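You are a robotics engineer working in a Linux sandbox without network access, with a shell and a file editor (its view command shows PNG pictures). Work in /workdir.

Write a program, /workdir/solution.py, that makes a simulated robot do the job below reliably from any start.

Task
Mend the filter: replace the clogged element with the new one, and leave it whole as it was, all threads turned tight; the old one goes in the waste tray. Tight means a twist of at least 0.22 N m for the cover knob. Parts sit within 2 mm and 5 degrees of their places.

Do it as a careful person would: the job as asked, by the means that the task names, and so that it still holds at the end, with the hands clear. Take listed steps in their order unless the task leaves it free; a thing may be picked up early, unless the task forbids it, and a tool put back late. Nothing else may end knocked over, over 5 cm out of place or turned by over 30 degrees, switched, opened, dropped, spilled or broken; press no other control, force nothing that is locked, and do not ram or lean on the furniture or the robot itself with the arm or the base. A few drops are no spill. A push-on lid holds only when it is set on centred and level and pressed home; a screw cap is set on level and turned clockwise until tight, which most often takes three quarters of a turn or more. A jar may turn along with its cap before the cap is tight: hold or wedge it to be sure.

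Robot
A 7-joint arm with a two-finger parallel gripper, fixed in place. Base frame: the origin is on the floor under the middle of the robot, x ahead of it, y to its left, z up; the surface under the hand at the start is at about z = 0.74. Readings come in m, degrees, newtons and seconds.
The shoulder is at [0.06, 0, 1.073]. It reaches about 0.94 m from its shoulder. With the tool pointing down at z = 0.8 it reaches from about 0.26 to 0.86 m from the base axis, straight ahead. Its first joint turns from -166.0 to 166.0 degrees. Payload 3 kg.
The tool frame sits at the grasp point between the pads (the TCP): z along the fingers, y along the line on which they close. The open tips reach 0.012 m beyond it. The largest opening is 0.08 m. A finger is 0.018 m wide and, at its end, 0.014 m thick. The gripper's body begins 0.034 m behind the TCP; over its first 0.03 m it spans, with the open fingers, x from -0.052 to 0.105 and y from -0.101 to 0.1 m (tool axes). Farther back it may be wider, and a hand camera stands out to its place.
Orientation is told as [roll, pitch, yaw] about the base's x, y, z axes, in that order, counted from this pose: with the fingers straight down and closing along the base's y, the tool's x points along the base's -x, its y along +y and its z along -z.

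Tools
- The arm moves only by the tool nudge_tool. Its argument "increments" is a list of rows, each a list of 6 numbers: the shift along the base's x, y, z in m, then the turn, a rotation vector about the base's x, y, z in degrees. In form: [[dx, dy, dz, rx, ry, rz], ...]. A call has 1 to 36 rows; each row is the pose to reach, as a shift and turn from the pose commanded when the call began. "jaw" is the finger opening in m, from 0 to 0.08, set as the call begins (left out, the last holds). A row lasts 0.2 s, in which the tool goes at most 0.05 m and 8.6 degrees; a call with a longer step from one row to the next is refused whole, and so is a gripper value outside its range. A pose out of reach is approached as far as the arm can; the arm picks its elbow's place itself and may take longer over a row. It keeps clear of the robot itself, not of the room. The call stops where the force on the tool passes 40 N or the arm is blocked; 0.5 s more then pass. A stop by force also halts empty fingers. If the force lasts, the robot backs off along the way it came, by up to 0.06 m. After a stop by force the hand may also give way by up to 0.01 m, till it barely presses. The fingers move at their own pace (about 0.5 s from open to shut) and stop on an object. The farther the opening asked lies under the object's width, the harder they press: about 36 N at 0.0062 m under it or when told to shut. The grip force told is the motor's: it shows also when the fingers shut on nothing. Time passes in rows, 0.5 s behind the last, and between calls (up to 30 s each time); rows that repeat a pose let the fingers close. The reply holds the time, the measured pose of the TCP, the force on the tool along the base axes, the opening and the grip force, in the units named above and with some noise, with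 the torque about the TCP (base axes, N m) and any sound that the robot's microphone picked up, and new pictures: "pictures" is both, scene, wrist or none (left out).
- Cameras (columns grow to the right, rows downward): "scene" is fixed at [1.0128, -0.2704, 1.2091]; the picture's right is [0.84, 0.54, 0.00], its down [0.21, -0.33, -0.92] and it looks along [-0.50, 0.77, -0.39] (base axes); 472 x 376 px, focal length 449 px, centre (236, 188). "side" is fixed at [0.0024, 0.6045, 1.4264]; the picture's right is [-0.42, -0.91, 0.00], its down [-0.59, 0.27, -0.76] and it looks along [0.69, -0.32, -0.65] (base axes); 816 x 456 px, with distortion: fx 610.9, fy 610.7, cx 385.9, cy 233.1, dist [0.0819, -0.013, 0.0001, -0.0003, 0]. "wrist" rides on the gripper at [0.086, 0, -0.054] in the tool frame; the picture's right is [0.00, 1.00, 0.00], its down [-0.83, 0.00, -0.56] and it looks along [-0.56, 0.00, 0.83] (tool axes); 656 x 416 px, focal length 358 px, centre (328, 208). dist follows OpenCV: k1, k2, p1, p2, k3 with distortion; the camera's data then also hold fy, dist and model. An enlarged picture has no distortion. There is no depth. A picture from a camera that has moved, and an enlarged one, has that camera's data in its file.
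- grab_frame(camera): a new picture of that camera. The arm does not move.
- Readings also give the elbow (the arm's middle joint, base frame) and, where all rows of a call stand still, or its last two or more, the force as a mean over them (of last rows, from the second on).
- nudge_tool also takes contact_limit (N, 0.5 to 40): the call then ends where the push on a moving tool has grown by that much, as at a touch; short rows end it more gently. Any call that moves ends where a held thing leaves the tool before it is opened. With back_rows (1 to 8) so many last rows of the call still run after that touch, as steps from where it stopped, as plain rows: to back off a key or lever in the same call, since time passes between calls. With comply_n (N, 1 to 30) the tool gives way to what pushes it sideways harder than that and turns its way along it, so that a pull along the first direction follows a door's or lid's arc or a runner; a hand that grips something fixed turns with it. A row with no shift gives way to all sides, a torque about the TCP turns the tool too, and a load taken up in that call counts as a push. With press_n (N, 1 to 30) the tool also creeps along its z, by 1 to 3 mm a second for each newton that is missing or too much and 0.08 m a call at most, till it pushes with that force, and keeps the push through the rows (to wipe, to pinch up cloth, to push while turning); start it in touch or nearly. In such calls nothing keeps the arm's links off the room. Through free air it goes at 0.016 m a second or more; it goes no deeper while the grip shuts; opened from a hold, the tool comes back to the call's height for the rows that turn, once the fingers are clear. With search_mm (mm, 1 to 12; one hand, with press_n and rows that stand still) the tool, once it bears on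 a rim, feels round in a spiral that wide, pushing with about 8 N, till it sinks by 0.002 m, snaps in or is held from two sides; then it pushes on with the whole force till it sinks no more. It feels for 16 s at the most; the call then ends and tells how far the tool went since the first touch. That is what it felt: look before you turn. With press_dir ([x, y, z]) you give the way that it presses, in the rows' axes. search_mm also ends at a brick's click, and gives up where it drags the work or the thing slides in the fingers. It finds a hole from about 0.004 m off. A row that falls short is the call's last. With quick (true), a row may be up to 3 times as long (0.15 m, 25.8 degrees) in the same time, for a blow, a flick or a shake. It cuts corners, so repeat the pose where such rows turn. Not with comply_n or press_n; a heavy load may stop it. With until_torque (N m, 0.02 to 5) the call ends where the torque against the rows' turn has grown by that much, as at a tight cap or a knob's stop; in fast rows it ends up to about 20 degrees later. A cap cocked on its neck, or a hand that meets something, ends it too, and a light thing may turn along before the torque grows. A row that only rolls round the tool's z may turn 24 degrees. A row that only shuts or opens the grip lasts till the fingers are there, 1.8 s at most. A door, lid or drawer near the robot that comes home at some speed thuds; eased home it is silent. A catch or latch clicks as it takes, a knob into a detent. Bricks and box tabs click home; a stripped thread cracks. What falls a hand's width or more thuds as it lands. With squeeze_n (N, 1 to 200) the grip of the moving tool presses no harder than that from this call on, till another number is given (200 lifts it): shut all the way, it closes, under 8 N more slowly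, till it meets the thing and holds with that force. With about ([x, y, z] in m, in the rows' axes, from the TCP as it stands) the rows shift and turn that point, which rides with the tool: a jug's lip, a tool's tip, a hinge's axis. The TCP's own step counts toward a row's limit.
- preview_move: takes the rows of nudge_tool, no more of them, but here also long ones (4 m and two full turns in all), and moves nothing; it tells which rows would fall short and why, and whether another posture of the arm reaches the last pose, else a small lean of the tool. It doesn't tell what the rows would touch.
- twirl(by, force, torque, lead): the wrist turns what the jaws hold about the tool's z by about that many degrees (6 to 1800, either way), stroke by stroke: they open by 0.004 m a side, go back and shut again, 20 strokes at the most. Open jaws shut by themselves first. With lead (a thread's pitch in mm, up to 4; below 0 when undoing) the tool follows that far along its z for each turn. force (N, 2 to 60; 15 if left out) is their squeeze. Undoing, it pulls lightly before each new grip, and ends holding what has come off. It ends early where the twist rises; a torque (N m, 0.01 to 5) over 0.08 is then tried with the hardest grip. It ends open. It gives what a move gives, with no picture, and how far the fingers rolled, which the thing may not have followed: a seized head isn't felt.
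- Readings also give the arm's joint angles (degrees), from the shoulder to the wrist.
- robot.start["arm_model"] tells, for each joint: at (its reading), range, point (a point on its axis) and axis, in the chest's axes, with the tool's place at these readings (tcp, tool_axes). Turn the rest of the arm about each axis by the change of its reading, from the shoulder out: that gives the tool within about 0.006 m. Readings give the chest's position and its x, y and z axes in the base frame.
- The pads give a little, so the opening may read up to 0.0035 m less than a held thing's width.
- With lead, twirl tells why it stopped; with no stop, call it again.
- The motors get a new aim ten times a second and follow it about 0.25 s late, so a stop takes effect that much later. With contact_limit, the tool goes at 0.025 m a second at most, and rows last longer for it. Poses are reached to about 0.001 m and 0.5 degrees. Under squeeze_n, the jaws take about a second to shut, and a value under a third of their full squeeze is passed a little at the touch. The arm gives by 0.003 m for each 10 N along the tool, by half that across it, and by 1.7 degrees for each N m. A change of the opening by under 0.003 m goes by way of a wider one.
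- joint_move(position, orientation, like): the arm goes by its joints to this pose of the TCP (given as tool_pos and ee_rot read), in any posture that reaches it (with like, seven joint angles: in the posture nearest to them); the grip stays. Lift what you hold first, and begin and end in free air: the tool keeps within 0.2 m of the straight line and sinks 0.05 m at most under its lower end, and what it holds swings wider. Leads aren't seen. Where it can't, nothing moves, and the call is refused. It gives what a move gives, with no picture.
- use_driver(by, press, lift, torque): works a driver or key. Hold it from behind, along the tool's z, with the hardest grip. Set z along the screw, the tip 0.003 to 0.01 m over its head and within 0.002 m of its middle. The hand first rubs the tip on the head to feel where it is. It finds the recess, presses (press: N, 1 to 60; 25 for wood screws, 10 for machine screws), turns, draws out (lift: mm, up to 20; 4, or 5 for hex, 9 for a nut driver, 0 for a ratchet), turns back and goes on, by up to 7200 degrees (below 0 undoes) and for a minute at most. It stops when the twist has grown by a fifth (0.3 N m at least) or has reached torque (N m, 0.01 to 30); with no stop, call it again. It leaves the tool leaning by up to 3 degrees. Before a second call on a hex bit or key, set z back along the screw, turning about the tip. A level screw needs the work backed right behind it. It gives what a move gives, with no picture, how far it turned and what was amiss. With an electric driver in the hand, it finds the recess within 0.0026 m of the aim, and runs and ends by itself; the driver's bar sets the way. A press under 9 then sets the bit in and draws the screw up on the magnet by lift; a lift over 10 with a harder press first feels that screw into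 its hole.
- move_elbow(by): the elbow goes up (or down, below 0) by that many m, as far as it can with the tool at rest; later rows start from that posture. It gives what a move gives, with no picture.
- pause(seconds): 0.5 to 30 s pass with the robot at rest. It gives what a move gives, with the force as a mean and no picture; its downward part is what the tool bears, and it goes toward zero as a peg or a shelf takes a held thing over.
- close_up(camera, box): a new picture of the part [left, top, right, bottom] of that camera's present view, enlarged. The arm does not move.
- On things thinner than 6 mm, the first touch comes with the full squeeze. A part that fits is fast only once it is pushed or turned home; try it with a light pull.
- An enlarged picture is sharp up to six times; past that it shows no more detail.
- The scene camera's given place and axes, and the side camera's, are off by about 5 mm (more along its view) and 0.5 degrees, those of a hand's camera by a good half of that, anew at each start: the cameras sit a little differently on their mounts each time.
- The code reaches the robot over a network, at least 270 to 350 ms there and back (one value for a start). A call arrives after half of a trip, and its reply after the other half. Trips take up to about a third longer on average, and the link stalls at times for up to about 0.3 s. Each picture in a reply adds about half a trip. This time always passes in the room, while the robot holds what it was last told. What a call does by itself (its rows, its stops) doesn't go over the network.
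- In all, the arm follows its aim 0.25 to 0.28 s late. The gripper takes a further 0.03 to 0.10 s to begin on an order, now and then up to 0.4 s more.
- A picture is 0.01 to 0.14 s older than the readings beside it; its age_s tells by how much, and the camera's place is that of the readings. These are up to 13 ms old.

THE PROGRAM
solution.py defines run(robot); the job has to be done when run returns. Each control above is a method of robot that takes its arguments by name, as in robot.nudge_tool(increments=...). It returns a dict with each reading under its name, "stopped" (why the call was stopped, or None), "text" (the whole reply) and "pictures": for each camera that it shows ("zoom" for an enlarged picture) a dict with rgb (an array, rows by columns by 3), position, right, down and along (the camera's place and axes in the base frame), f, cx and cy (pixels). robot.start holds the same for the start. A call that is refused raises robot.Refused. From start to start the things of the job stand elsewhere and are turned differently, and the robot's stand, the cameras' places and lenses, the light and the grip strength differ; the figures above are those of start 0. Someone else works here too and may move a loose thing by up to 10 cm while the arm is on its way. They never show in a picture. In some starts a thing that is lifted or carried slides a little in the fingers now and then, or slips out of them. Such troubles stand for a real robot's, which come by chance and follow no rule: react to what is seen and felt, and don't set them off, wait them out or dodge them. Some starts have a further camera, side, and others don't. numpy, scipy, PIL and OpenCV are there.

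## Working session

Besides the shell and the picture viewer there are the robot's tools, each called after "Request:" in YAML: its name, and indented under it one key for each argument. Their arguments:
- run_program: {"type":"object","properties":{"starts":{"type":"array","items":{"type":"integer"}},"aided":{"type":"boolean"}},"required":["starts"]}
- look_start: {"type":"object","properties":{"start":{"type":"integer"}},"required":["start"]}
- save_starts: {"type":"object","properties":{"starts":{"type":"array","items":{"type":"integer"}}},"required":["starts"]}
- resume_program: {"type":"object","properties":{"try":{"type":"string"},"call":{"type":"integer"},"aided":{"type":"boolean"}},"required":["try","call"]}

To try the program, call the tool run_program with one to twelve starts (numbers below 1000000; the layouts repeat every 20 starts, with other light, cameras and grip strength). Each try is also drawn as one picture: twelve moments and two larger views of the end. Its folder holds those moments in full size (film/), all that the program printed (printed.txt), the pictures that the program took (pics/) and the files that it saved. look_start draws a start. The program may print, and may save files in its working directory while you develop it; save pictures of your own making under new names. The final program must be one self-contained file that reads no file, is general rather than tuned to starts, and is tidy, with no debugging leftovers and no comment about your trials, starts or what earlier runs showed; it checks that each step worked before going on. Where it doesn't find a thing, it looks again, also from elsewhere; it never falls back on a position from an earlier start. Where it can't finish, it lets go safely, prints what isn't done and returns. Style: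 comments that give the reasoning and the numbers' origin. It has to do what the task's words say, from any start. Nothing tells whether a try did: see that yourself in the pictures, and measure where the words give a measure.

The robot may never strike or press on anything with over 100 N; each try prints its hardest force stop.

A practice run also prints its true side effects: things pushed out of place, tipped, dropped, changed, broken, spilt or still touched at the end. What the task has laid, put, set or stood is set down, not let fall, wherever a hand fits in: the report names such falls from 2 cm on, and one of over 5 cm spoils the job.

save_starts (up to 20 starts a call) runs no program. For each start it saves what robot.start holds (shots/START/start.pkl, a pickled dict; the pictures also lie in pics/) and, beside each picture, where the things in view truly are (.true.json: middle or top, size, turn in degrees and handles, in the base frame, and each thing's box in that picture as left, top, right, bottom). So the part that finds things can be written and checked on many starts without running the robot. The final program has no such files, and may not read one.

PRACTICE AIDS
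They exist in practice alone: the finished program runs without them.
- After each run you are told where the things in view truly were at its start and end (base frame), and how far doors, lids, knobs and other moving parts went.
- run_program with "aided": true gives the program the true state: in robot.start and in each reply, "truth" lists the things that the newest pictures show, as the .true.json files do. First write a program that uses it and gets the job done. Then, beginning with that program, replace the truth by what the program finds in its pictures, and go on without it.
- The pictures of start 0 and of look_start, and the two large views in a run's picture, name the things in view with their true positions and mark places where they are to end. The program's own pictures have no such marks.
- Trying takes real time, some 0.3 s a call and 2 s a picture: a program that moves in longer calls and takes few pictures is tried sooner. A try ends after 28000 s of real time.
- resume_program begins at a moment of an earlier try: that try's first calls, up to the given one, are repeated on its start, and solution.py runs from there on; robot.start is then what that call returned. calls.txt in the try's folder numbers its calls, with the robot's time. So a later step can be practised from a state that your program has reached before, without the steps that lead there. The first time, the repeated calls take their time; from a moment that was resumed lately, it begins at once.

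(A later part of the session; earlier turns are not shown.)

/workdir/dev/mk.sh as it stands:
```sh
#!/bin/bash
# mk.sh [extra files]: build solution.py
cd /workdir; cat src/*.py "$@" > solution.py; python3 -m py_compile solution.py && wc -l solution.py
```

```bash
cd /workdir; sed -n 330,640p src/e_job.py
```

```text
        if not pose:
            return False
        place = self.grip_place(part, pose, yaw, pitch)
        if np.linalg.norm(place - hand.place) > 1.5 * MM:
            hand.move(place, pace=0.002, touch=TOUCH)
        if not hand.shut(2 * part.radius):
            hand.open(opening)
            return False
        self.missed.pop()
        self.note_grip(part, pose)
        self.poses[part] = self.check_grip() or pose
        return True

    def unscrew(self):
        """A call makes about 2.5 turns, and the thread has about 6.  A hand that
        ends over the loose knob's grip has slid up, and has to grip anew."""
        hand, self.grip = self.hand, None
        for _ in range(4):
            stopped = hand.twirl(by=-1800, force=SQUEEZE, lead=-THREAD_LEAD)
            if "come off" in stopped and hand.shut(2 * KNOB.radius):
                self.note_grip(KNOB, Pose(hand.place - UP * (KNOB.grip_at - KNOB.height / 2), UP))
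                return True
            if stopped or hand.place[2] > self.bench + THREAD_START + KNOB.grip_at + 3 * MM:
                break
        hand.open(opening_for(KNOB))
        return False

    def pick_up(self, part, pose):
        hand = self.hand
        if not self.grasp(part, pose):
            return False
        self.seats.setdefault(part, self.poses[part].mid)
        if part is KNOB and self.on_stud(pose) and not self.unscrew():
            return False
        del self.poses[part]
        self.fallen = None
        lift = self.bench + STUD_TOP - part.bottom(self.load()[1]) if self.on_stud(pose) else 0
        # The heaviest part weighs about 1 N; at 12 N something holds it.
        if not hand.rise(hand.place[2] + lift + 0.015, touch=12):
            self.release()
            return False
        self.check_grip()
        return True

    def well_held(self):
        """In line with the fingers, and at least 5 mm of it between them."""
        part, (mid, _) = self.grip
        height = part.height / 2 + mid[2]
        return abs(self.grip_angle()) < 8 and part.grip_at - 6 * MM < height < part.grip_at + 0.011

    def take(self, part, pose):
        """Pick a part up so that it can be fitted.  Otherwise it is stood in
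        the open, nearer to upright, for the next try."""
        if not self.pick_up(part, pose):
            return False
        if self.well_held():
            return True
        self.park()
        return False

    def set_down(self, spot, yaw, pitch):
        """Lower the held part onto a level place; False if it met something else."""
        hand = self.hand
        self.travel(spot - self.carried(0, orientation(yaw, pitch)).mid, yaw, pitch)
        for above, pace in ((0.015, 0.005), (-0.005, 0.002), (-0.015, 0.002)):
            self.check_grip()
            part, pose = self.load()
            gap = part.bottom(pose) - spot[2]
            if not hand.move(hand.aim - UP * (gap - above), pace=pace, touch=TOUCH):
                # The fingertips may land first, with the part just over the
                # ground; if it isn't between them any more, it has slid down.
                pose = self.check_grip()
                if not pose or part.bottom(pose) - spot[2] < 6 * MM:
                    self.release()
                    return True
                return False
        return False

    def park(self):
        """Put the held part on free bench near the filter.  If it can't be
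        stood upright yet, leave room for the leaning grip that comes next."""
        part = self.grip[0]
        pitch = rest_pitch(part, self.grip_angle())[1]
        angle = wrap(self.grip_angle() + pitch)
        upright = abs(angle) < 45 or part is OLD or part.reversible and abs(angle) > 135
        points = self.obstacles(part)

        def grips(spot, yaw):
            """The hand's poses at that spot; the next grip leans to the part's top."""
            place = spot + part.waist * UP
            return [(place, yaw, pitch)] + ([] if upright else [(place, yaw + 180 * (angle < 0), LEANS[1])])

        plans = []
        # The bench goes on for some 0.3 m before the filter.
        for ahead, left in grid(np.arange(-0.2, 0, 0.03), np.arange(-0.32, 0.33, 0.04)):
            spot = self.stud + [ahead, left, 0] @ level_axes(self.facing)
            close = points[np.linalg.norm(points - spot, axis=1) < 0.25]
            gap = np.hypot(*(close - spot).T[:2]).min(initial=1) - part.radius
            if gap < 0.02 or self.in_tray(spot, 0):
                continue
            for yaw in self.facing + np.arange(-135, 181, 45):
                room = min(clearance(p, orientation(y, n), 0.08, close) for p, y, n in grips(spot, yaw))
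                cost = (100 * apart(spot, self.stud) + 0.04 * abs(self.hand.swing(spot, yaw))
                        + max(0, 25 - room / MM) + max(0, 50 - gap / MM))
                plans.append((cost, spot, yaw))
        tried = []
        for _, spot, yaw in sorted(plans, key=lambda plan: plan[0])[:100]:
            if all(apart(spot, t) > 0.06 for t in tried) and all(self.hand.reaches(*g) for g in grips(spot, yaw)):
                if self.set_down(spot, yaw, pitch):
                    return
                tried.append(spot)
        raise Stuck(f"there is no room to put the {part.name} down")

    def in_tray(self, point, margin):
        middle, yaw = self.tray
        return bool(np.all(abs(level_axes(yaw) @ (point - middle))[:2] < TRAY_HALF - margin))

    # -- the steps; each is one try, and tells whether it worked

    def prepare(self):
        self.hand.open()
        self.hand.unwind(self.bench + OVER_ALL)
        self.find_filter()
        self.locate(NEW)
        self.find_tray()
        return True

    def put_aside(self, part):
        if not self.pick_up(part, self.locate(part)):
            return False
        self.park()
        pose = self.locate(part)
        return not self.on_stud(pose) and tilt(pose.axis) < 10

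    def discard(self):
        self.find_tray()
        if not self.pick_up(OLD, self.locate(OLD)):
            return False
        self.seats[NEW] = self.seats[OLD]
        for _ in range(3):
            middle, _ = self.tray
            # Its near half, if the middle is at the end of the reach.
            inward = np.clip(math.hypot(*middle[:2]) - 0.8, 0, 0.025)
            spot = middle - inward * heading(bearing(middle)) + UP * TRAY_FLOOR
            yaw, pitch = bearing(middle), rest_pitch(OLD, self.grip_angle())[1]
            # Leaning out gains reach; the element rights itself from up to 39 degrees.
            leans = (p for p in pitch - np.arange(0, 21, 5) if self.hand.reaches(spot + UP * OLD.height, yaw, p))
            pitch = next(leans, None)
            if pitch is not None and self.set_down(spot, yaw, pitch):
                return self.in_waste()
            self.find_tray()
        self.park()
        return False

    def in_waste(self):
        self.find_tray()
        return self.in_tray(self.locate(OLD).mid, 0.01)

    def lower_onto_stud(self, part):
        """Bring the held part down in line with where it, or its like, sat."""
        hand = self.hand

        def place_for(foot):
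            mid = at_height(self.seats[part], self.seats[part][2] + foot - part.seat)
            return mid - self.carried(0, orientation(self.facing, pitch)).mid

        def home():
            return hand.place[2] < max(place_for(rest)[2], lowest) + 2 * MM

        pitch = -self.grip_angle()
        rest = THREAD_START if part is KNOB else part.seat
        lowest = self.bench + STUD_TOP - PALM + 2 * MM      # the palm stays off the stud
        self.travel(place_for(STUD_TOP), self.facing, pitch)
        # Short steps down, since each one takes out half of the arm's error.
        for above in (0.015, 0.01, 0.006, 0.003):
            if above in (0.015, 0.006):
                self.check_grip()
            if not hand.move(place_for(part.entry + above), pace=0.004, touch=TOUCH):
                return False
        # Caught on a chamfer, it goes on if the hand pushes and gives way to
        # the side; caught on the rim, the hand has to feel for the hole.
        for aid in (None, dict(press_n=8, comply_n=2), dict(press_n=10, search_mm=4)):
            if aid and not home():
                hand.stay(**aid)
            if not home():
                hand.move(at_height(hand.aim, max(place_for(rest - 3 * MM)[2], lowest)), pace=0.002, touch=TOUCH)
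        self.check_grip()
        return home()

    def fit(self, part):
        pose = self.locate(part)
        # A part that fell into its place may be jammed there, so it is set in anew.
        if self.fitted(part, pose) and part is not self.fallen:
            return True
        if not self.take(part, pose):
            return False
        for _ in range(3):
            if self.lower_onto_stud(part):
                self.release()
                return self.fitted(part, self.locate(part))
        self.park()
        return False

    def fitted(self, part, pose):
        if part is KNOB:
            return self.on_stud(pose) and tilt(pose.axis) < 8 and part.bottom(pose) < self.bench + STUD_TOP - 3 * MM
        return self.seated(part, pose)

    def run_down(self):
        """Spin the knob down to its seat.  A twist that comes with the knob still
        high is a crossed thread or a part askew, so the knob then comes off again."""
        if not self.fit(KNOB) or not self.grasp(KNOB, self.poses[KNOB]):
            return False
        self.hand.stay(press_n=TOUCH)
        self.grip = None
        twisted = any("torque asked for" in self.hand.twirl(by=1800, force=20, lead=THREAD_LEAD, torque=0.35)
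                      for _ in range(5))
        self.hand.open()
        if self.seated(KNOB, self.locate(KNOB)):
            return twisted
        if self.put_aside(KNOB):
            self.persist(self.fit, COVER)
        return False

    def held_twist(self):
        """The mean torque that the knob bears without turning.  It is highest
        just before the pads ride over a rib, so the hand feels along for that."""
        for _ in range(45):
            self.hand.roll(-2)
            readings = [self.hand.torque()]
            # 40 readings give the mean to 0.03 N m; go on once it is clearly too low.
            while len(readings) < 40 and np.mean(readings) > TIGHT - 1.5 * SCATTER / math.sqrt(len(readings)):
                readings.append(self.hand.torque())
            if len(readings) == 40 and np.mean(readings) >= TIGHT:
                return np.mean(readings)
        return None

    def tighten(self):
        """Hand-tight: quarter turns till the pads only slip over the ribs.  They
        slip at about 0.01 N m for each N of grip, which spares the thread."""
        hand = self.hand
        if not self.grasp(KNOB, self.poses[KNOB]):
            return False
        self.grip, place = None, hand.place
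        for _ in range(6):
            hand.regrip(place, self.facing + 45, opening_for(KNOB))
            hand.roll(-96)
        hand.regrip(place, self.facing + 45, opening_for(KNOB))
        twist = self.held_twist()
        hand.open()
        if twist:
            print(f"The knob holds {twist:.2f} N m.")
        return self.seated(KNOB, self.locate(KNOB)) and twist is not None

    def check_waste(self):
        return self.in_waste() or self.discard()

    def persist(self, step, *arguments):
        for _ in range(TRIES):
            try:
                if step(*arguments):
                    return
            except Dropped:
                part, pose = self.load()
                print(f"The {part.name} slipped out of the fingers; looking for it.")
                self.release()
                self.fallen, self.poses[part] = part, self.search(part, pose.mid)
        raise Stuck(f"it didn't work in {TRIES} tries")

    def withdraw(self):
        """Put down what is held, and take the hand clear."""
        try:
            if self.grip:
                self.park()
        except (Dropped, Stuck):
            self.hand.move(at_height(self.hand.aim, self.bench + LOWEST), pace=0.003, touch=TOUCH)
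        self.hand.open()
        self.hand.rise(self.bench + 0.25)


def run(robot):
    job = Job(robot)
    steps = [("find the filter, the new element and the tray", job.prepare),
             ("undo the knob", job.put_aside, KNOB),
             ("take the cover off", job.put_aside, COVER),
             ("put the clogged element in the tray", job.discard),
             ("fit the new element", job.fit, NEW),
             ("fit the cover", job.fit, COVER),
             ("screw the knob on", job.run_down),
             ("turn the knob tight", job.tighten),
             ("see that the clogged element is still in the tray", job.check_waste)]
    try:
        while steps:
            job.persist(*steps[0][1:])
            print(f"Done: {steps.pop(0)[0]}.")
    except (Stuck, robot.Refused) as trouble:
        print(f"Stopped, as {trouble}. Not done: {'; '.join(step[0] for step in steps)}.")
    job.withdraw()
```

```bash
cd /workdir; dev/mk.sh; diff solution.py keep/v4.py && echo "clean build"; grep -nE "open\(|pickle|truth|debug|imwrite|\.save" solution.py
```

```text
1373 solution.py
clean build
697:    def open(self, opening=0.08):
711:        self.open(opening)
1024:        self.hand.open(opening_for(part))
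1068:        hand.open(opening)
1082:            hand.open(opening)
1100:        hand.open(opening_for(KNOB))
1196:        self.hand.open()
1293:        self.hand.open()
1325:        hand.open()
1352:        self.hand.open()
```

Request:
run_program:
  starts: [60112,60113,60114,60115,60116,60117,60118,60119,60120,60121,60122,60123]
  aided: false

```text
start 60112: the program ran to its end; ended at 924 s after 344 calls; force stops 0; side effects: none; picture: runs/045_start60112/film.png
truly, at the start (base frame, m): new element middle [0.598, 0.195, 0.763], turned -99.0 degrees; filter cover middle [0.59, -0.05, 0.794], turned -90.0 degrees; cover knob middle [0.59, -0.05, 0.833], turned -90.0 degrees; waste tray inside top [0.751, -0.347, 0.744], turned -112.0 degrees
truly, at the end (base frame, m): new element middle [0.59, -0.05, 0.777], turned -100.0 degrees; filter cover middle [0.59, -0.05, 0.794], turned -90.0 degrees; cover knob middle [0.59, -0.05, 0.833], turned -132.0 degrees; clogged element middle [0.73, -0.336, 0.767], turned -114.0 degrees; waste tray inside top [0.751, -0.347, 0.744], turned -112.0 degrees; waste tray middle [0.751, -0.347, 0.755], turned -112.0 degrees; filter leaflet middle [0.876, -0.015, 0.873], turned -84.0 degrees
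Done: find the filter, the new element and the tray.
Done: undo the knob.
Done: take the cover off.
Done: put the clogged element in the tray.
Done: fit the new element.
Done: fit the cover.
Done: screw the knob on.
The knob holds 0.26 N m.
Done: turn the knob tight.
Done: see that the clogged element is still in the tray.

start 60113: the program ran to its end; ended at 870 s after 313 calls; force stops 2, the hardest at 40 N; side effects: none; picture: runs/045_start60113/film.png
truly, at the start (base frame, m): new element middle [0.041, 0.622, 0.763], turned -176.0 degrees; filter cover middle [0.2, 0.59, 0.794], turned 0.0 degrees; cover knob middle [0.2, 0.59, 0.833], turned 0.0 degrees; waste tray inside top [0.505, 0.595, 0.744], turned 32.0 degrees
truly, at the end (base frame, m): new element middle [0.2, 0.59, 0.777], turned -176.0 degrees; filter cover middle [0.2, 0.59, 0.794], turned 0.0 degrees; cover knob middle [0.2, 0.59, 0.833], turned -2.0 degrees; clogged element middle [0.506, 0.597, 0.767], turned -40.0 degrees; waste tray inside top [0.505, 0.595, 0.744], turned 32.0 degrees; waste tray middle [0.505, 0.595, 0.755], turned 32.0 degrees
Done: find the filter, the new element and the tray.
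Done: undo the knob.
Done: take the cover off.
Done: put the clogged element in the tray.
Done: fit the new element.
Done: fit the cover.
Done: screw the knob on.
The knob holds 0.28 N m.
Done: turn the knob tight.
Done: see that the clogged element is still in the tray.

start 60114: the program ran to its end; ended at 866 s after 314 calls; force stops 0; side effects: none; picture: runs/045_start60114/film.png
truly, at the start (base frame, m): new element middle [0.184, 0.673, 0.763], turned 27.0 degrees; filter cover middle [0.452, 0.453, 0.794], turned -45.0 degrees; cover knob middle [0.452, 0.453, 0.833], turned -45.0 degrees; waste tray inside top [0.585, 0.232, 0.744], turned -17.0 degrees; waste tray middle [0.585, 0.232, 0.755], turned -17.0 degrees
truly, at the end (base frame, m): new element middle [0.452, 0.453, 0.777], turned 27.0 degrees; filter cover middle [0.452, 0.453, 0.794], turned -45.0 degrees; cover knob middle [0.452, 0.453, 0.833], turned -47.0 degrees; clogged element middle [0.586, 0.232, 0.767], turned -68.0 degrees; waste tray inside top [0.585, 0.232, 0.744], turned -17.0 degrees; waste tray middle [0.585, 0.232, 0.755], turned -17.0 degrees; filter leaflet middle [0.734, 0.575, 0.873], turned -48.0 degrees
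Done: find the filter, the new element and the tray.
Done: undo the knob.
Done: take the cover off.
Done: put the clogged element in the tray.
Done: fit the new element.
Done: fit the cover.
Done: screw the knob on.
The knob holds 0.25 N m.
Done: turn the knob tight.
Done: see that the clogged element is still in the tray.

start 60115: the program ran to its end; ended at 910 s after 328 calls; force stops 0; side effects: none; picture: runs/045_start60115/film.png
truly, at the start (base frame, m): new element middle [0.472, 0.41, 0.763], turned 32.0 degrees; filter cover middle [0.594, 0.453, 0.794], turned -45.0 degrees; cover knob middle [0.594, 0.453, 0.833], turned -45.0 degrees; waste tray inside top [0.826, 0.173, 0.744], turned -51.0 degrees
truly, at the end (base frame, m): new element middle [0.594, 0.453, 0.777], turned 32.0 degrees; filter cover middle [0.594, 0.453, 0.794], turned -45.0 degrees; cover knob middle [0.594, 0.453, 0.833], turned -62.0 degrees; clogged element middle [0.803, 0.169, 0.767], turned -77.0 degrees; waste tray inside top [0.826, 0.173, 0.744], turned -51.0 degrees; waste tray middle [0.826, 0.173, 0.755], turned -51.0 degrees
Done: find the filter, the new element and the tray.
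Done: undo the knob.
Done: take the cover off.
Done: put the clogged element in the tray.
Done: fit the new element.
Done: fit the cover.
Done: screw the knob on.
The knob holds 0.33 N m.
Done: turn the knob tight.
Done: see that the clogged element is still in the tray.

start 60116: the program ran to its end; ended at 1142 s after 395 calls; force stops 0; side effects: none; picture: runs/045_start60116/film.png
truly, at the start (base frame, m): new element middle [0.053, 0.659, 0.763], turned 175.0 degrees; filter cover middle [0.2, 0.64, 0.794], turned 0.0 degrees; cover knob middle [0.2, 0.64, 0.833], turned 0.0 degrees; waste tray inside top [0.476, 0.64, 0.744], turned -13.0 degrees
truly, at the end (base frame, m): new element middle [0.2, 0.64, 0.777], turned 175.0 degrees; filter cover middle [0.2, 0.64, 0.794], turned -56.0 degrees; cover knob middle [0.2, 0.64, 0.833], turned 1.0 degrees; clogged element middle [0.477, 0.641, 0.767], turned -36.0 degrees; waste tray inside top [0.476, 0.64, 0.744], turned -13.0 degrees; waste tray middle [0.476, 0.64, 0.755], turned -13.0 degrees
Done: find the filter, the new element and the tray.
Done: undo the knob.
Done: take the cover off.
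Done: put the clogged element in the tray.
Done: fit the new element.
The cover slipped out of the fingers; looking for it.
Done: fit the cover.
Done: screw the knob on.
The knob holds 0.26 N m.
Done: turn the knob tight.
Done: see that the clogged element is still in the tray.

start 60117: the program ran to its end; ended at 916 s after 379 calls; force stops 0; side effects: none; picture: runs/045_start60117/film.png
truly, at the start (base frame, m): new element middle [0.537, 0.654, 0.763], turned 8.0 degrees; filter cover middle [0.488, 0.488, 0.794], turned -45.0 degrees; cover knob middle [0.488, 0.488, 0.833], turned -45.0 degrees; waste tray inside top [0.715, 0.336, 0.744], turned -69.0 degrees
truly, at the end (base frame, m): new element middle [0.488, 0.488, 0.777], turned -37.0 degrees; filter cover middle [0.488, 0.488, 0.794], turned -48.0 degrees; cover knob middle [0.488, 0.488, 0.833], turned -47.0 degrees; clogged element middle [0.717, 0.337, 0.767], turned -65.0 degrees; waste tray inside top [0.715, 0.336, 0.744], turned -69.0 degrees; waste tray middle [0.715, 0.336, 0.755], turned -69.0 degrees; filter leaflet middle [0.8, 0.662, 0.873], turned -38.0 degrees
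Done: find the filter, the new element and the tray.
Done: undo the knob.
Done: take the cover off.
Done: put the clogged element in the tray.
Done: fit the new element.
Done: fit the cover.
Done: screw the knob on.
The knob holds 0.24 N m.
Done: turn the knob tight.
Done: see that the clogged element is still in the tray.

start 60118: the program ran to its end; ended at 865 s after 310 calls; force stops 1, the hardest at 40 N; side effects: none; picture: runs/045_start60118/film.png
truly, at the start (base frame, m): new element middle [0.462, 0.591, 0.763], turned -82.0 degrees; filter cover middle [0.523, 0.382, 0.794], turned -45.0 degrees; cover knob middle [0.523, 0.382, 0.833], turned -45.0 degrees; waste tray inside top [0.78, 0.126, 0.744], turned -19.0 degrees
truly, at the end (base frame, m): new element middle [0.523, 0.382, 0.777], turned -83.0 degrees; filter cover middle [0.523, 0.382, 0.794], turned -45.0 degrees; cover knob middle [0.523, 0.382, 0.833], turned -45.0 degrees; clogged element middle [0.782, 0.127, 0.767], turned -88.0 degrees; waste tray inside top [0.78, 0.126, 0.744], turned -19.0 degrees; waste tray middle [0.78, 0.126, 0.755], turned -19.0 degrees; filter leaflet middle [0.816, 0.516, 0.873], turned -52.0 degrees
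Done: find the filter, the new element and the tray.
Done: undo the knob.
Done: take the cover off.
Done: put the clogged element in the tray.
Done: fit the new element.
Done: fit the cover.
Done: screw the knob on.
The knob holds 0.30 N m.
Done: turn the knob tight.
Done: see that the clogged element is still in the tray.

start 60119: the program ran to its end; ended at 1337 s after 492 calls; force stops 0; side effects: none; picture: runs/045_start60119/film.png
truly, at the start (base frame, m): new element middle [0.598, 0.224, 0.763], turned 1.0 degrees; filter cover middle [0.59, -0.05, 0.794], turned -90.0 degrees; cover knob middle [0.59, -0.05, 0.833], turned -90.0 degrees; waste tray inside top [0.637, -0.292, 0.744], turned -58.0 degrees; waste tray middle [0.637, -0.292, 0.755], turned -58.0 degrees
truly, at the end (base frame, m): new element middle [0.59, -0.049, 0.777], turned 1.0 degrees; filter cover middle [0.59, -0.05, 0.794], turned 135.0 degrees; cover knob middle [0.59, -0.05, 0.833], turned 43.0 degrees; clogged element middle [0.64, -0.294, 0.767], turned -115.0 degrees; waste tray inside top [0.637, -0.292, 0.744], turned -58.0 degrees; waste tray middle [0.637, -0.292, 0.755], turned -58.0 degrees; filter leaflet middle [0.849, -0.127, 0.873], turned -88.0 degrees
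Done: find the filter, the new element and the tray.
Done: undo the knob.
Done: take the cover off.
Done: put the clogged element in the tray.
Done: fit the new element.
The cover slipped out of the fingers; looking for it.
The cover slipped out of the fingers; looking for it.
Done: fit the cover.
Done: screw the knob on.
The knob holds 0.25 N m.
Done: turn the knob tight.
Done: see that the clogged element is still in the tray.

start 60120: the program ran to its end; ended at 1272 s after 392 calls; force stops 2, the hardest at 40 N; side effects: none; picture: runs/045_start60120/film.png
truly, at the start (base frame, m): new element middle [0.515, 0.569, 0.763], turned -135.0 degrees; filter cover middle [0.559, 0.417, 0.794], turned -45.0 degrees; cover knob middle [0.559, 0.417, 0.833], turned -45.0 degrees; waste tray inside top [0.696, 0.263, 0.744], turned -63.0 degrees
truly, at the end (base frame, m): new element middle [0.559, 0.417, 0.777], turned -129.0 degrees; filter cover middle [0.559, 0.417, 0.794], turned -46.0 degrees; cover knob middle [0.559, 0.417, 0.833], turned -49.0 degrees; clogged element middle [0.697, 0.264, 0.767], turned -69.0 degrees; waste tray inside top [0.696, 0.264, 0.744], turned -63.0 degrees; waste tray middle [0.696, 0.264, 0.755], turned -63.0 degrees; filter leaflet middle [0.854, 0.537, 0.873], turned -43.0 degrees
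Done: find the filter, the new element and the tray.
The knob slipped out of the fingers; looking for it.
Done: undo the knob.
Done: take the cover off.
Done: put the clogged element in the tray.
Done: fit the new element.
Done: fit the cover.
Done: screw the knob on.
The knob holds 0.30 N m.
Done: turn the knob tight.
Done: see that the clogged element is still in the tray.

start 60121: the program ran to its end; ended at 991 s after 390 calls; force stops 1, the hardest at 40 N; side effects: none; picture: runs/045_start60121/film.png
truly, at the start (base frame, m): new element middle [0.473, 0.144, 0.763], turned -168.0 degrees; filter cover middle [0.59, -0.05, 0.794], turned -90.0 degrees; cover knob middle [0.59, -0.05, 0.833], turned -90.0 degrees; waste tray inside top [0.578, -0.281, 0.744], turned -87.0 degrees; waste tray middle [0.578, -0.281, 0.755], turned -87.0 degrees
truly, at the end (base frame, m): new element middle [0.59, -0.05, 0.777], turned -167.0 degrees; filter cover middle [0.59, -0.05, 0.794], turned -95.0 degrees; cover knob middle [0.59, -0.05, 0.833], turned -81.0 degrees; clogged element middle [0.579, -0.282, 0.767], turned -116.0 degrees; waste tray inside top [0.578, -0.281, 0.744], turned -87.0 degrees; waste tray middle [0.578, -0.281, 0.755], turned -87.0 degrees
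Done: find the filter, the new element and the tray.
Done: undo the knob.
Done: take the cover off.
Done: put the clogged element in the tray.
Done: fit the new element.
Done: fit the cover.
Done: screw the knob on.
The knob holds 0.28 N m.
Done: turn the knob tight.
Done: see that the clogged element is still in the tray.

start 60122: the program ran to its end; ended at 900 s after 325 calls; force stops 0; side effects: none; picture: runs/045_start60122/film.png
truly, at the start (base frame, m): new element middle [0.166, 0.555, 0.763], turned 87.0 degrees; filter cover middle [0.488, 0.417, 0.794], turned -45.0 degrees; cover knob middle [0.488, 0.417, 0.833], turned -45.0 degrees; waste tray inside top [0.661, 0.2, 0.744], turned -61.0 degrees
truly, at the end (base frame, m): new element middle [0.488, 0.418, 0.777], turned 87.0 degrees; filter cover middle [0.488, 0.418, 0.794], turned -45.0 degrees; cover knob middle [0.488, 0.417, 0.833], turned -49.0 degrees; clogged element middle [0.662, 0.202, 0.767], turned -73.0 degrees; waste tray inside top [0.661, 0.2, 0.744], turned -61.0 degrees; waste tray middle [0.661, 0.2, 0.755], turned -61.0 degrees
Done: find the filter, the new element and the tray.
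Done: undo the knob.
Done: take the cover off.
Done: put the clogged element in the tray.
Done: fit the new element.
Done: fit the cover.
Done: screw the knob on.
The knob holds 0.25 N m.
Done: turn the knob tight.
Done: see that the clogged element is still in the tray.

start 60123: the program ran to its end; ended at 969 s after 378 calls; force stops 0; side effects: none; picture: runs/045_start60123/film.png
truly, at the start (base frame, m): new element middle [0.574, 0.167, 0.763], turned 96.0 degrees; filter cover middle [0.59, -0.05, 0.794], turned -90.0 degrees; cover knob middle [0.59, -0.05, 0.833], turned -90.0 degrees; waste tray inside top [0.66, -0.381, 0.744], turned -59.0 degrees
truly, at the end (base frame, m): new element middle [0.59, -0.05, 0.777], turned 97.0 degrees; filter cover middle [0.59, -0.05, 0.794], turned -90.0 degrees; cover knob middle [0.59, -0.05, 0.833], turned -1.0 degrees; clogged element middle [0.662, -0.382, 0.767], turned -126.0 degrees; waste tray inside top [0.66, -0.381, 0.744], turned -59.0 degrees; waste tray middle [0.66, -0.381, 0.755], turned -59.0 degrees
Done: find the filter, the new element and the tray.
Done: undo the knob.
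Done: take the cover off.
The clogged element slipped out of the fingers; looking for it.
Done: put the clogged element in the tray.
Done: fit the new element.
Done: fit the cover.
Done: screw the knob on.
The knob holds 0.25 N m.
Done: turn the knob tight.
Done: see that the clogged element is still in the tray.
```

View /workdir/runs/045_start60119/film.png

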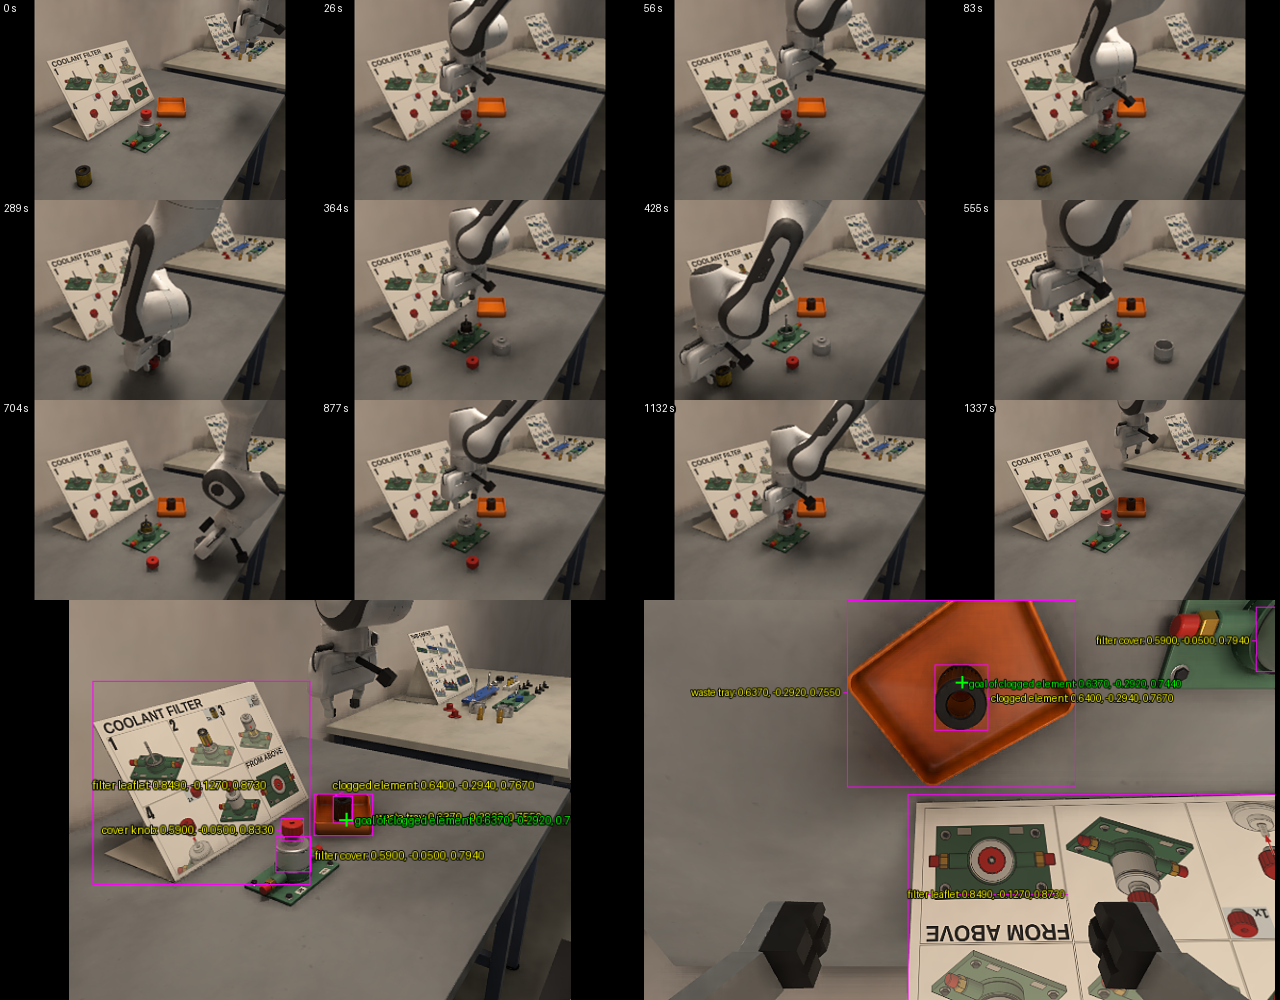

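```bash
cd /workdir; ls runs | tail -40; ls runs/045_start60119; ls dev; tail -30 runs/045_start60118/calls.txt
```

```text
042_start333
042_start433
042_start656
042_start696
042_start716
042_start753
042_start813
043_start333
043_start433
043_start576
043_start656
043_start696
043_start716
043_start753
043_start813
043_start873
044_start50100
044_start50101
044_start50102
044_start50103
044_start50104
044_start50105
044_start50106
044_start50107
044_start50108
044_start50109
044_start50110
044_start50111
045_start60112
045_start60113
045_start60114
045_start60115
045_start60116
045_start60117
045_start60118
045_start60119
045_start60120
045_start60121
045_start60122
045_start60123
calls.txt
film
film.png
pics
printed.txt
solution.py
collect3.py
debug.py
dump.py
exp_unwind.py
fake.py
geo.py
hough.py
inject.py
lib0.py
mk.sh
mont.py
nv.py
only_prepare.py
slips.py
sub.py
t1.py
t10.py
t11.py
t12.py
t2.py
t3.py
t4.py
t5.py
t6.py
t7.py
t8.py
t9.py
torque.py
truth.py
unw.py
vis0.py
281 821.7 s pause
282 823.0 s pause
283 824.3 s pause
284 825.6 s pause
285 826.9 s pause
286 828.2 s pause
287 829.5 s pause
288 830.9 s pause
289 832.2 s pause
290 833.5 s pause
291 834.8 s pause
292 836.1 s pause
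293 837.5 s pause
294 838.7 s pause
295 840.0 s pause
296 841.4 s pause
297 842.7 s pause
298 844.1 s pause
299 845.4 s pause
300 846.7 s pause
301 848.0 s pause
302 850.0 s nudge_tool
303 851.7 s nudge_tool
304 854.7 s nudge_tool
305 855.0 s grab_frame
306 859.5 s nudge_tool
307 859.9 s grab_frame
308 862.1 s nudge_tool
309 862.5 s grab_frame
310 865.3 s nudge_tool
```

```bash
cd /workdir; cat dev/truth.py dev/torque.py | head -120; grep -l -i "knob" runs/*/log.txt 2>/dev/null | head -50; ls runs | cut -c1-3 | uniq -c | head -50
```

```text
import json,math,numpy as np
def truth(i):
    T={}
    for c in ('scene','wrist','side'):
        try: j=json.load(open(f'/workdir/shots/{i%20}/pics/000_{c}.true.json'))
        except Exception as e: continue
        for t in (j if isinstance(j,list) else j['things']): T[t['name']]=t
    return T
if __name__=='__main__':
  for i in range(20):
    T=truth(i); T['tray']={'centre':T['waste tray inside']['top']}
    k=np.array(T['cover knob']['centre'][:2]); f=T['cover knob']['yaw']+90; n=np.array([math.cos(math.radians(f)),math.sin(math.radians(f))]); l=np.array([-n[1],n[0]])
    rel=lambda name: np.round([(np.array(T[name]['centre'][:2])-k)@n,(np.array(T[name]['centre'][:2])-k)@l],2).tolist() if name in T else None
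    print(i,k,'r %.2f az %d face %d'%(np.hypot(*k),math.degrees(math.atan2(k[1],k[0])),f),'new',rel('new element'),'r%.2f'%np.hypot(*T['new element']['centre'][:2]),'tray',rel('tray'),'r%.2f'%np.hypot(*T['tray']['centre'][:2]),'leaf',rel('filter leaflet'),T.get('filter leaflet',{}).get('yaw',0)+90-f)

def run(robot):
    hand = Hand(robot)
    out = open('log.txt', 'w')
    def P(*a): print(*a, file=out, flush=True)
    def knob():
        for cam in ('scene', 'wrist'):
            t = [t for t in robot.grab_frame(camera=cam)['truth'] if 'knob' in t['name']]
            if t: return t[0]
    t = knob(); c = np.array(t['centre']); y0 = t['yaw']; facing = y0 + 90
    def past(): return round(wrap(y0 - knob()['yaw']))
    def tz(n):
        z = []
        for _ in range(n):
            hand.call('pause', seconds=0.5); z.append(hand.reading['ft_torque'][2])
        return round(float(np.mean(z)), 2)
    def roll(by, step):
        n = math.ceil(abs(by) / step)
        hand.yaw += by; hand.aim_turn = orientation(hand.yaw, 0)
        s = hand.call('nudge_tool', increments=[[0, 0, 0, 0, 0, by * (i + 1) / n] for i in range(n)])
        return s[:50], [l for l in hand.reading['text'].split('\n') if 'hear' in l]
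    def at(yaw):
        hand.open(0.056)
        hand.follow([[*(c + UP * 0.006), hand.yaw + wrap(yaw - hand.yaw), 0]], 0.01)
        hand.follow([[*(c + UP * 0.006), hand.yaw, 0]], 0.01)
    hand.follow(hand.route(c + UP * 0.1, facing, 0)); at(facing)
    hand.shut(0.0364); hand.holding = False; roll(70, 8); at(facing)
    P('twirl', hand.twirl(by=1800, force=20, lead=THREAD_LEAD, torque=0.35), past())
    v = int(round(t['centre'][0] * 1e3 + t['centre'][1] * 1e3 + robot.start['pictures']['wrist']['f']))
    res = []
    for step in (8, 8, 8, 12, 12, 12, 16, 16, 16):
        at(facing + 45)
        hand.stay(5, jaw=0, squeeze_n=36); f = hand.reading['gripper_force']
        r = roll(-96, step)
        res.append((step, 'STOP' if r[0] else '', past(), *r[1]))
    P(f, res)
    at(facing + 45); hand.stay(5, jaw=0, squeeze_n=36)
    scan = []
    for k in range(45):
        roll(-2, 2); z = []
        while len(z) < 40 and (not z or np.mean(z) > 0.24 - 0.28 / math.sqrt(len(z))):
            hand.call('pause', seconds=0.5); z.append(hand.reading['ft_torque'][2])
        scan.append((len(z), round(float(np.mean(z)), 2)))
        if len(z) == 40 and np.mean(z) >= 0.24: break
    P(scan, round(np.std(z), 2), past())
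    hand.open(); hand.rise(1.0)
runs/013_start3/log.txt
runs/014_start11/log.txt
runs/014_start15/log.txt
runs/014_start16/log.txt
runs/014_start17/log.txt
runs/015_start0/log.txt
runs/015_start1/log.txt
runs/015_start12/log.txt
runs/015_start13/log.txt
runs/015_start15/log.txt
runs/015_start17/log.txt
runs/015_start2/log.txt
runs/015_start4/log.txt
runs/015_start5/log.txt
runs/015_start6/log.txt
runs/015_start8/log.txt
runs/015_start9/log.txt
runs/016_start1/log.txt
runs/016_start10/log.txt
runs/016_start11/log.txt
runs/016_start14/log.txt
runs/016_start16/log.txt
runs/016_start18/log.txt
runs/016_start19/log.txt
runs/016_start26/log.txt
runs/016_start3/log.txt
runs/016_start35/log.txt
runs/016_start37/log.txt
runs/016_start7/log.txt
runs/028_start100/log.txt
runs/028_start101/log.txt
runs/028_start102/log.txt
runs/028_start103/log.txt
runs/028_start104/log.txt
runs/028_start105/log.txt
runs/028_start106/log.txt
runs/028_start107/log.txt
runs/028_start108/log.txt
runs/028_start109/log.txt
runs/028_start110/log.txt
runs/028_start111/log.txt
runs/029_start20/log.txt
runs/029_start21/log.txt
runs/029_start22/log.txt
runs/029_start23/log.txt
runs/029_start24/log.txt
runs/029_start25/log.txt
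runs/029_start27/log.txt
runs/029_start28/log.txt
runs/029_start29/log.txt
      1 002
      1 003
      1 004
      1 005
      1 006
      1 007
      1 008
     12 009
      1 010
      1 011
      1 012
      1 013
      4 014
     12 015
     12 016
      1 017
      1 018
      1 019
      1 020
      1 021
      1 022
      1 023
     12 024
     12 025
     12 026
     10 027
     12 028
     12 029
      1 030
      1 031
     12 032
     12 033
     12 034
      6 036
      2 037
      2 038
      2 039
      7 042
      9 043
     12 044
     12 045
```

```bash
cd /workdir; cat dev/debug.py; grep -n -i "twirl" runs/044_start50101/log.txt | cut -c1-600 | head -20
```

```text
# ======================= development logging only
import pickle as _pk, sys as _sys, time as _time
_log=open('log.txt','w'); _st=dict(n=0,truth={},job=None)
_names={KNOB:'cover knob',COVER:'filter cover',NEW:'new element',OLD:'clogged element'}
def _L(*a): print(*a,file=_log,flush=True)
def _r(v,k=1000,d=1): return np.round(np.array(v,float)*k,d).tolist()
def _P(p): return None if p is None else '%s tilt %.1f@%d'%(_r(p.mid),tilt(p.axis),bearing(p.axis))
class _Robot:
    def __init__(s,r): s.r=r; s.start=r.start; s.Refused=r.Refused; s.n=0
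    def __getattr__(s,name):
        def f(**k):
            r=getattr(s.r,name)(**k); s.n+=1
            for t in r.get('truth',[]): _st['truth'][t['name']]=t
            _st['clock']=r.get('clock',0) or 0
            if _st['clock']>_CAP: raise RuntimeError('cap')
            if name=='pause': _log.write('%.2f '%r['ft_torque'][2])
            elif name not in('grab_frame','preview_move'):
                kk={a:b for a,b in k.items() if a!='increments'}
                ex=[l for l in r['text'].split('\n') if l.startswith(('out of','fingers rolled','sound','heard','felt','search','press'))or 'hear' in l or 'sound' in l]
                _L('   #%d'%s.n,name[:5],len(k.get('increments',[])),kk or '',r['clock'],_r(r['tool_pos']),r['ee_rot'],'F',r['wrist_force'],'w',r['width'],(r['stopped'] or '')[:60],ex or '',[round(a) for a in r['joint angles']] if abs(r['ee_rot'][1])>5 or name!='nudge_tool' else '')
            elif name=='preview_move' and 'short' in r['text']: _L('   #%d preview short'%s.n,r['text'][:260].replace('\n',' '))
            return r
        return f
def _wrapf(name):
    g=globals()[name]
    def f(part,pose,view,spread,*a,**k):
        r=g(part,pose,view,spread,*a,**k); t=_st['truth'].get(_names[part])
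        _st['n']+=1
        q=quality(part,r,view) if r else 0
        if _SAVE or q<0.65: _pk.dump(dict(part=part.name,pose=tuple(pose),pic=view.picture,mount=_st['job'].hand.mount,hidden=view.hidden,stud=view.stud,spread=spread,res=r and tuple(r),truth=t),open('n_%03d.pkl'%_st['n'],'wb'))
        _L('  near',_st['n'],part.name,_P(r),'q %.2f'%q,'moved',r and _r(r.mid-pose.mid),('err %s tilt %s yaw %s'%(_r(r.mid-t['centre']),t['tilt'],t['yaw']) if r and t else ''))
        return r
    globals()[name]=f
_SAVE=False; _CAP=3000; _t0=_time.time()
_wrapf('near')
def _wrapm(name,show=lambda j,r:r):
    g=getattr(Job,name)
    def f(self,*a,**k):
        _st['job']=self
        _L('>',name,*[x.name if isinstance(x,Part) else _P(x) if isinstance(x,Pose) else _r(x) if isinstance(x,np.ndarray) else round(x,1) if isinstance(x,float) else '' for x in a],'#%d'%self.robot.n,'wall %d'%(_time.time()-_t0))
        r=g(self,*a,**k); _L('<',name,show(self,r)); return r
    setattr(Job,name,f)
for _n in 'put_aside discard fit run_down held_twist tighten grasp unscrew set_down lower_onto_stud plan_grip check_waste take'.split(): _wrapm(_n)
for _n in 'search confirm'.split(): _wrapm(_n,lambda j,r:_P(r))
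_wrapm('guesses',lambda j,r:[_P(p) for p in r[:3]])
_wrapm('find_tray',lambda j,r:j.tray)
_wrapm('measure_filter',lambda j,r:(r,_r(j.stud),_r(j.hand.mount[:3]),_r(j.hand.mount[3:],57.3,2),round(j.facing,1),j.leaflet and _r(j.leaflet,d=0)))
_to=tray_outline
def tray_outline(view,bench):
    b=_to(view,bench); t=_st['truth'].get('waste tray')
    _L('  tray',b and (_r(b[0]),round(b[1]%180),_r(b[2])),t and (_r(t['centre']),t['yaw']%180)); return b
_run=run
def run(robot):
    _run(_Robot(robot))
60:   #39 twirl 0 {'by': -1800, 'force': 30, 'lead': -1.25} 144.1 [590.0, -49.9, 843.3] [0.5, 0.3, -130.1] F [-0.7, 0.2, 0.4] w 0.0546  ['fingers rolled: -950.0'] [101, -64, -104, 125, -75, 64, -190]
61:   #40 twirl 0 {'by': -1800, 'force': 30, 'lead': -1.25} 206.8 [590.2, -49.9, 845.3] [0.0, 0.4, -129.6] F [0.4, -0.5, -0.4] w 0.0546  ['fingers rolled: -720.0'] [101, -64, -104, 125, -74, 65, -191]
62:   #41 twirl 0 {'by': -1800, 'force': 30, 'lead': -1.25} 252.9 [589.4, -50.5, 851.7] [-0.2, 0.1, -129.5] F [-0.1, -0.3, -0.1] w 0.0356 it has come off its thread and is still held ['fingers rolled: -540.0'] [100, -64, -102, 125, -74, 66, -191]
282:   #208 twirl 0 {'by': 1800, 'force': 20, 'lead': 1.25, 'torque': 0.35} 600.2 [589.7, -50.3, 844.3] [-0.2, -0.7, -140.3] F [0.5, -0.5, 0.2] w 0.0537  ['fingers rolled: 1040.0'] [29, 23, -33, 130, 23, 33, 119]
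283:   #209 twirl 0 {'by': 1800, 'force': 20, 'lead': 1.25, 'torque': 0.35} 664.5 [590.4, -49.5, 841.3] [-0.3, 0.1, -141.2] F [0.2, -0.2, -0.1] w 0.0537  ['fingers rolled: 900.0'] [28, 24, -32, 130, 24, 32, 119]
284:   #210 twirl 0 {'by': 1800, 'force': 20, 'lead': 1.25, 'torque': 0.35} 701.2 [590.2, -49.7, 840.4] [0.0, 0.2, 33.5] F [0.5, 0.1, 0.1] w 0.0529 the twist at the wrist rose to the torque asked for ['fingers rolled: 233.0'] [-6, 20, 1, 131, -1, 30, -38]
```

```bash
cd /workdir; for d in runs/013* runs/014* runs/015* runs/016* runs/029* runs/032*; do f=$d/log.txt; [ -f $f ] || continue; a=$(grep -E "near [0-9]+ knob" $f | grep -o "yaw [-0-9.]*" | sed 's/yaw //' | uniq | tr '\n' ' '); [ -n "$a" ] && echo "$d: $a | $(grep -o 'holds.*' $d/printed.txt)"; done | cut -c1-260
```

```text
runs/029_start20: -45.0 -16.0 -39.0 -41.0 28.0 15.0  | 
runs/029_start21: -90.0 -50.0 -48.0 -47.0 -46.0 -73.0 -92.0  | holds 0.27 N m.
runs/029_start22: -45.0 -4.0 0.0 -27.0 -45.0  | holds 0.28 N m.
runs/029_start23: -90.0 -116.0 -104.0 -105.0 -132.0 -152.0  | holds 0.28 N m.
runs/029_start24: -45.0 28.0 21.0 -4.0 -23.0  | holds 0.28 N m.
runs/029_start25: -90.0 120.0 134.0 135.0 107.0 87.0  | holds 0.26 N m.
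runs/029_start27: -90.0 -57.0 -45.0 -44.0 -151.0 -121.0 -134.0 -133.0 150.0 122.0 106.0  | holds 0.26 N m.
runs/029_start28: -90.0 -39.0 -42.0 -43.0 -1.0 -9.0 -10.0 -11.0 -38.0 -55.0  | holds 0.23 N m.
runs/029_start29: -90.0 -71.0 -91.0 -117.0 -136.0  | holds 0.25 N m.
runs/029_start30: -45.0  | 
runs/029_start31: -45.0 -5.0  | 
runs/029_start32: -90.0 81.0 89.0  | 
runs/032_start30: -45.0 -6.0  | 
runs/032_start33: 0.0 30.0 -91.0 -114.0 -136.0  | holds 0.30 N m.
runs/032_start34: -45.0 -175.0 -136.0 147.0 141.0 142.0 96.0 75.0 54.0  | holds 0.24 N m.
runs/032_start36: 0.0 -150.0 179.0 134.0 66.0 -44.0 -45.0 98.0 99.0 73.0 53.0  | holds 0.26 N m.
runs/032_start38: -45.0 -5.0 160.0 74.0 11.0 41.0 42.0  | 
runs/032_start39: -90.0 129.0 27.0 72.0 45.0 44.0 45.0 31.0  | 
runs/032_start40: -45.0 -16.0 -46.0 -64.0 -90.0  | holds 0.23 N m.
runs/032_start43: -90.0 -41.0 179.0 155.0 133.0  | holds 0.22 N m.
runs/032_start51: -45.0 -5.0  | 
runs/032_start52: -90.0 81.0 0.0 -30.0 -47.0  | holds 0.26 N m.
runs/032_start55: -45.0 -16.0 -1.0 0.0 -29.0 -49.0  | holds 0.24 N m.
runs/032_start57: -45.0 -6.0 -2.0  | 
```

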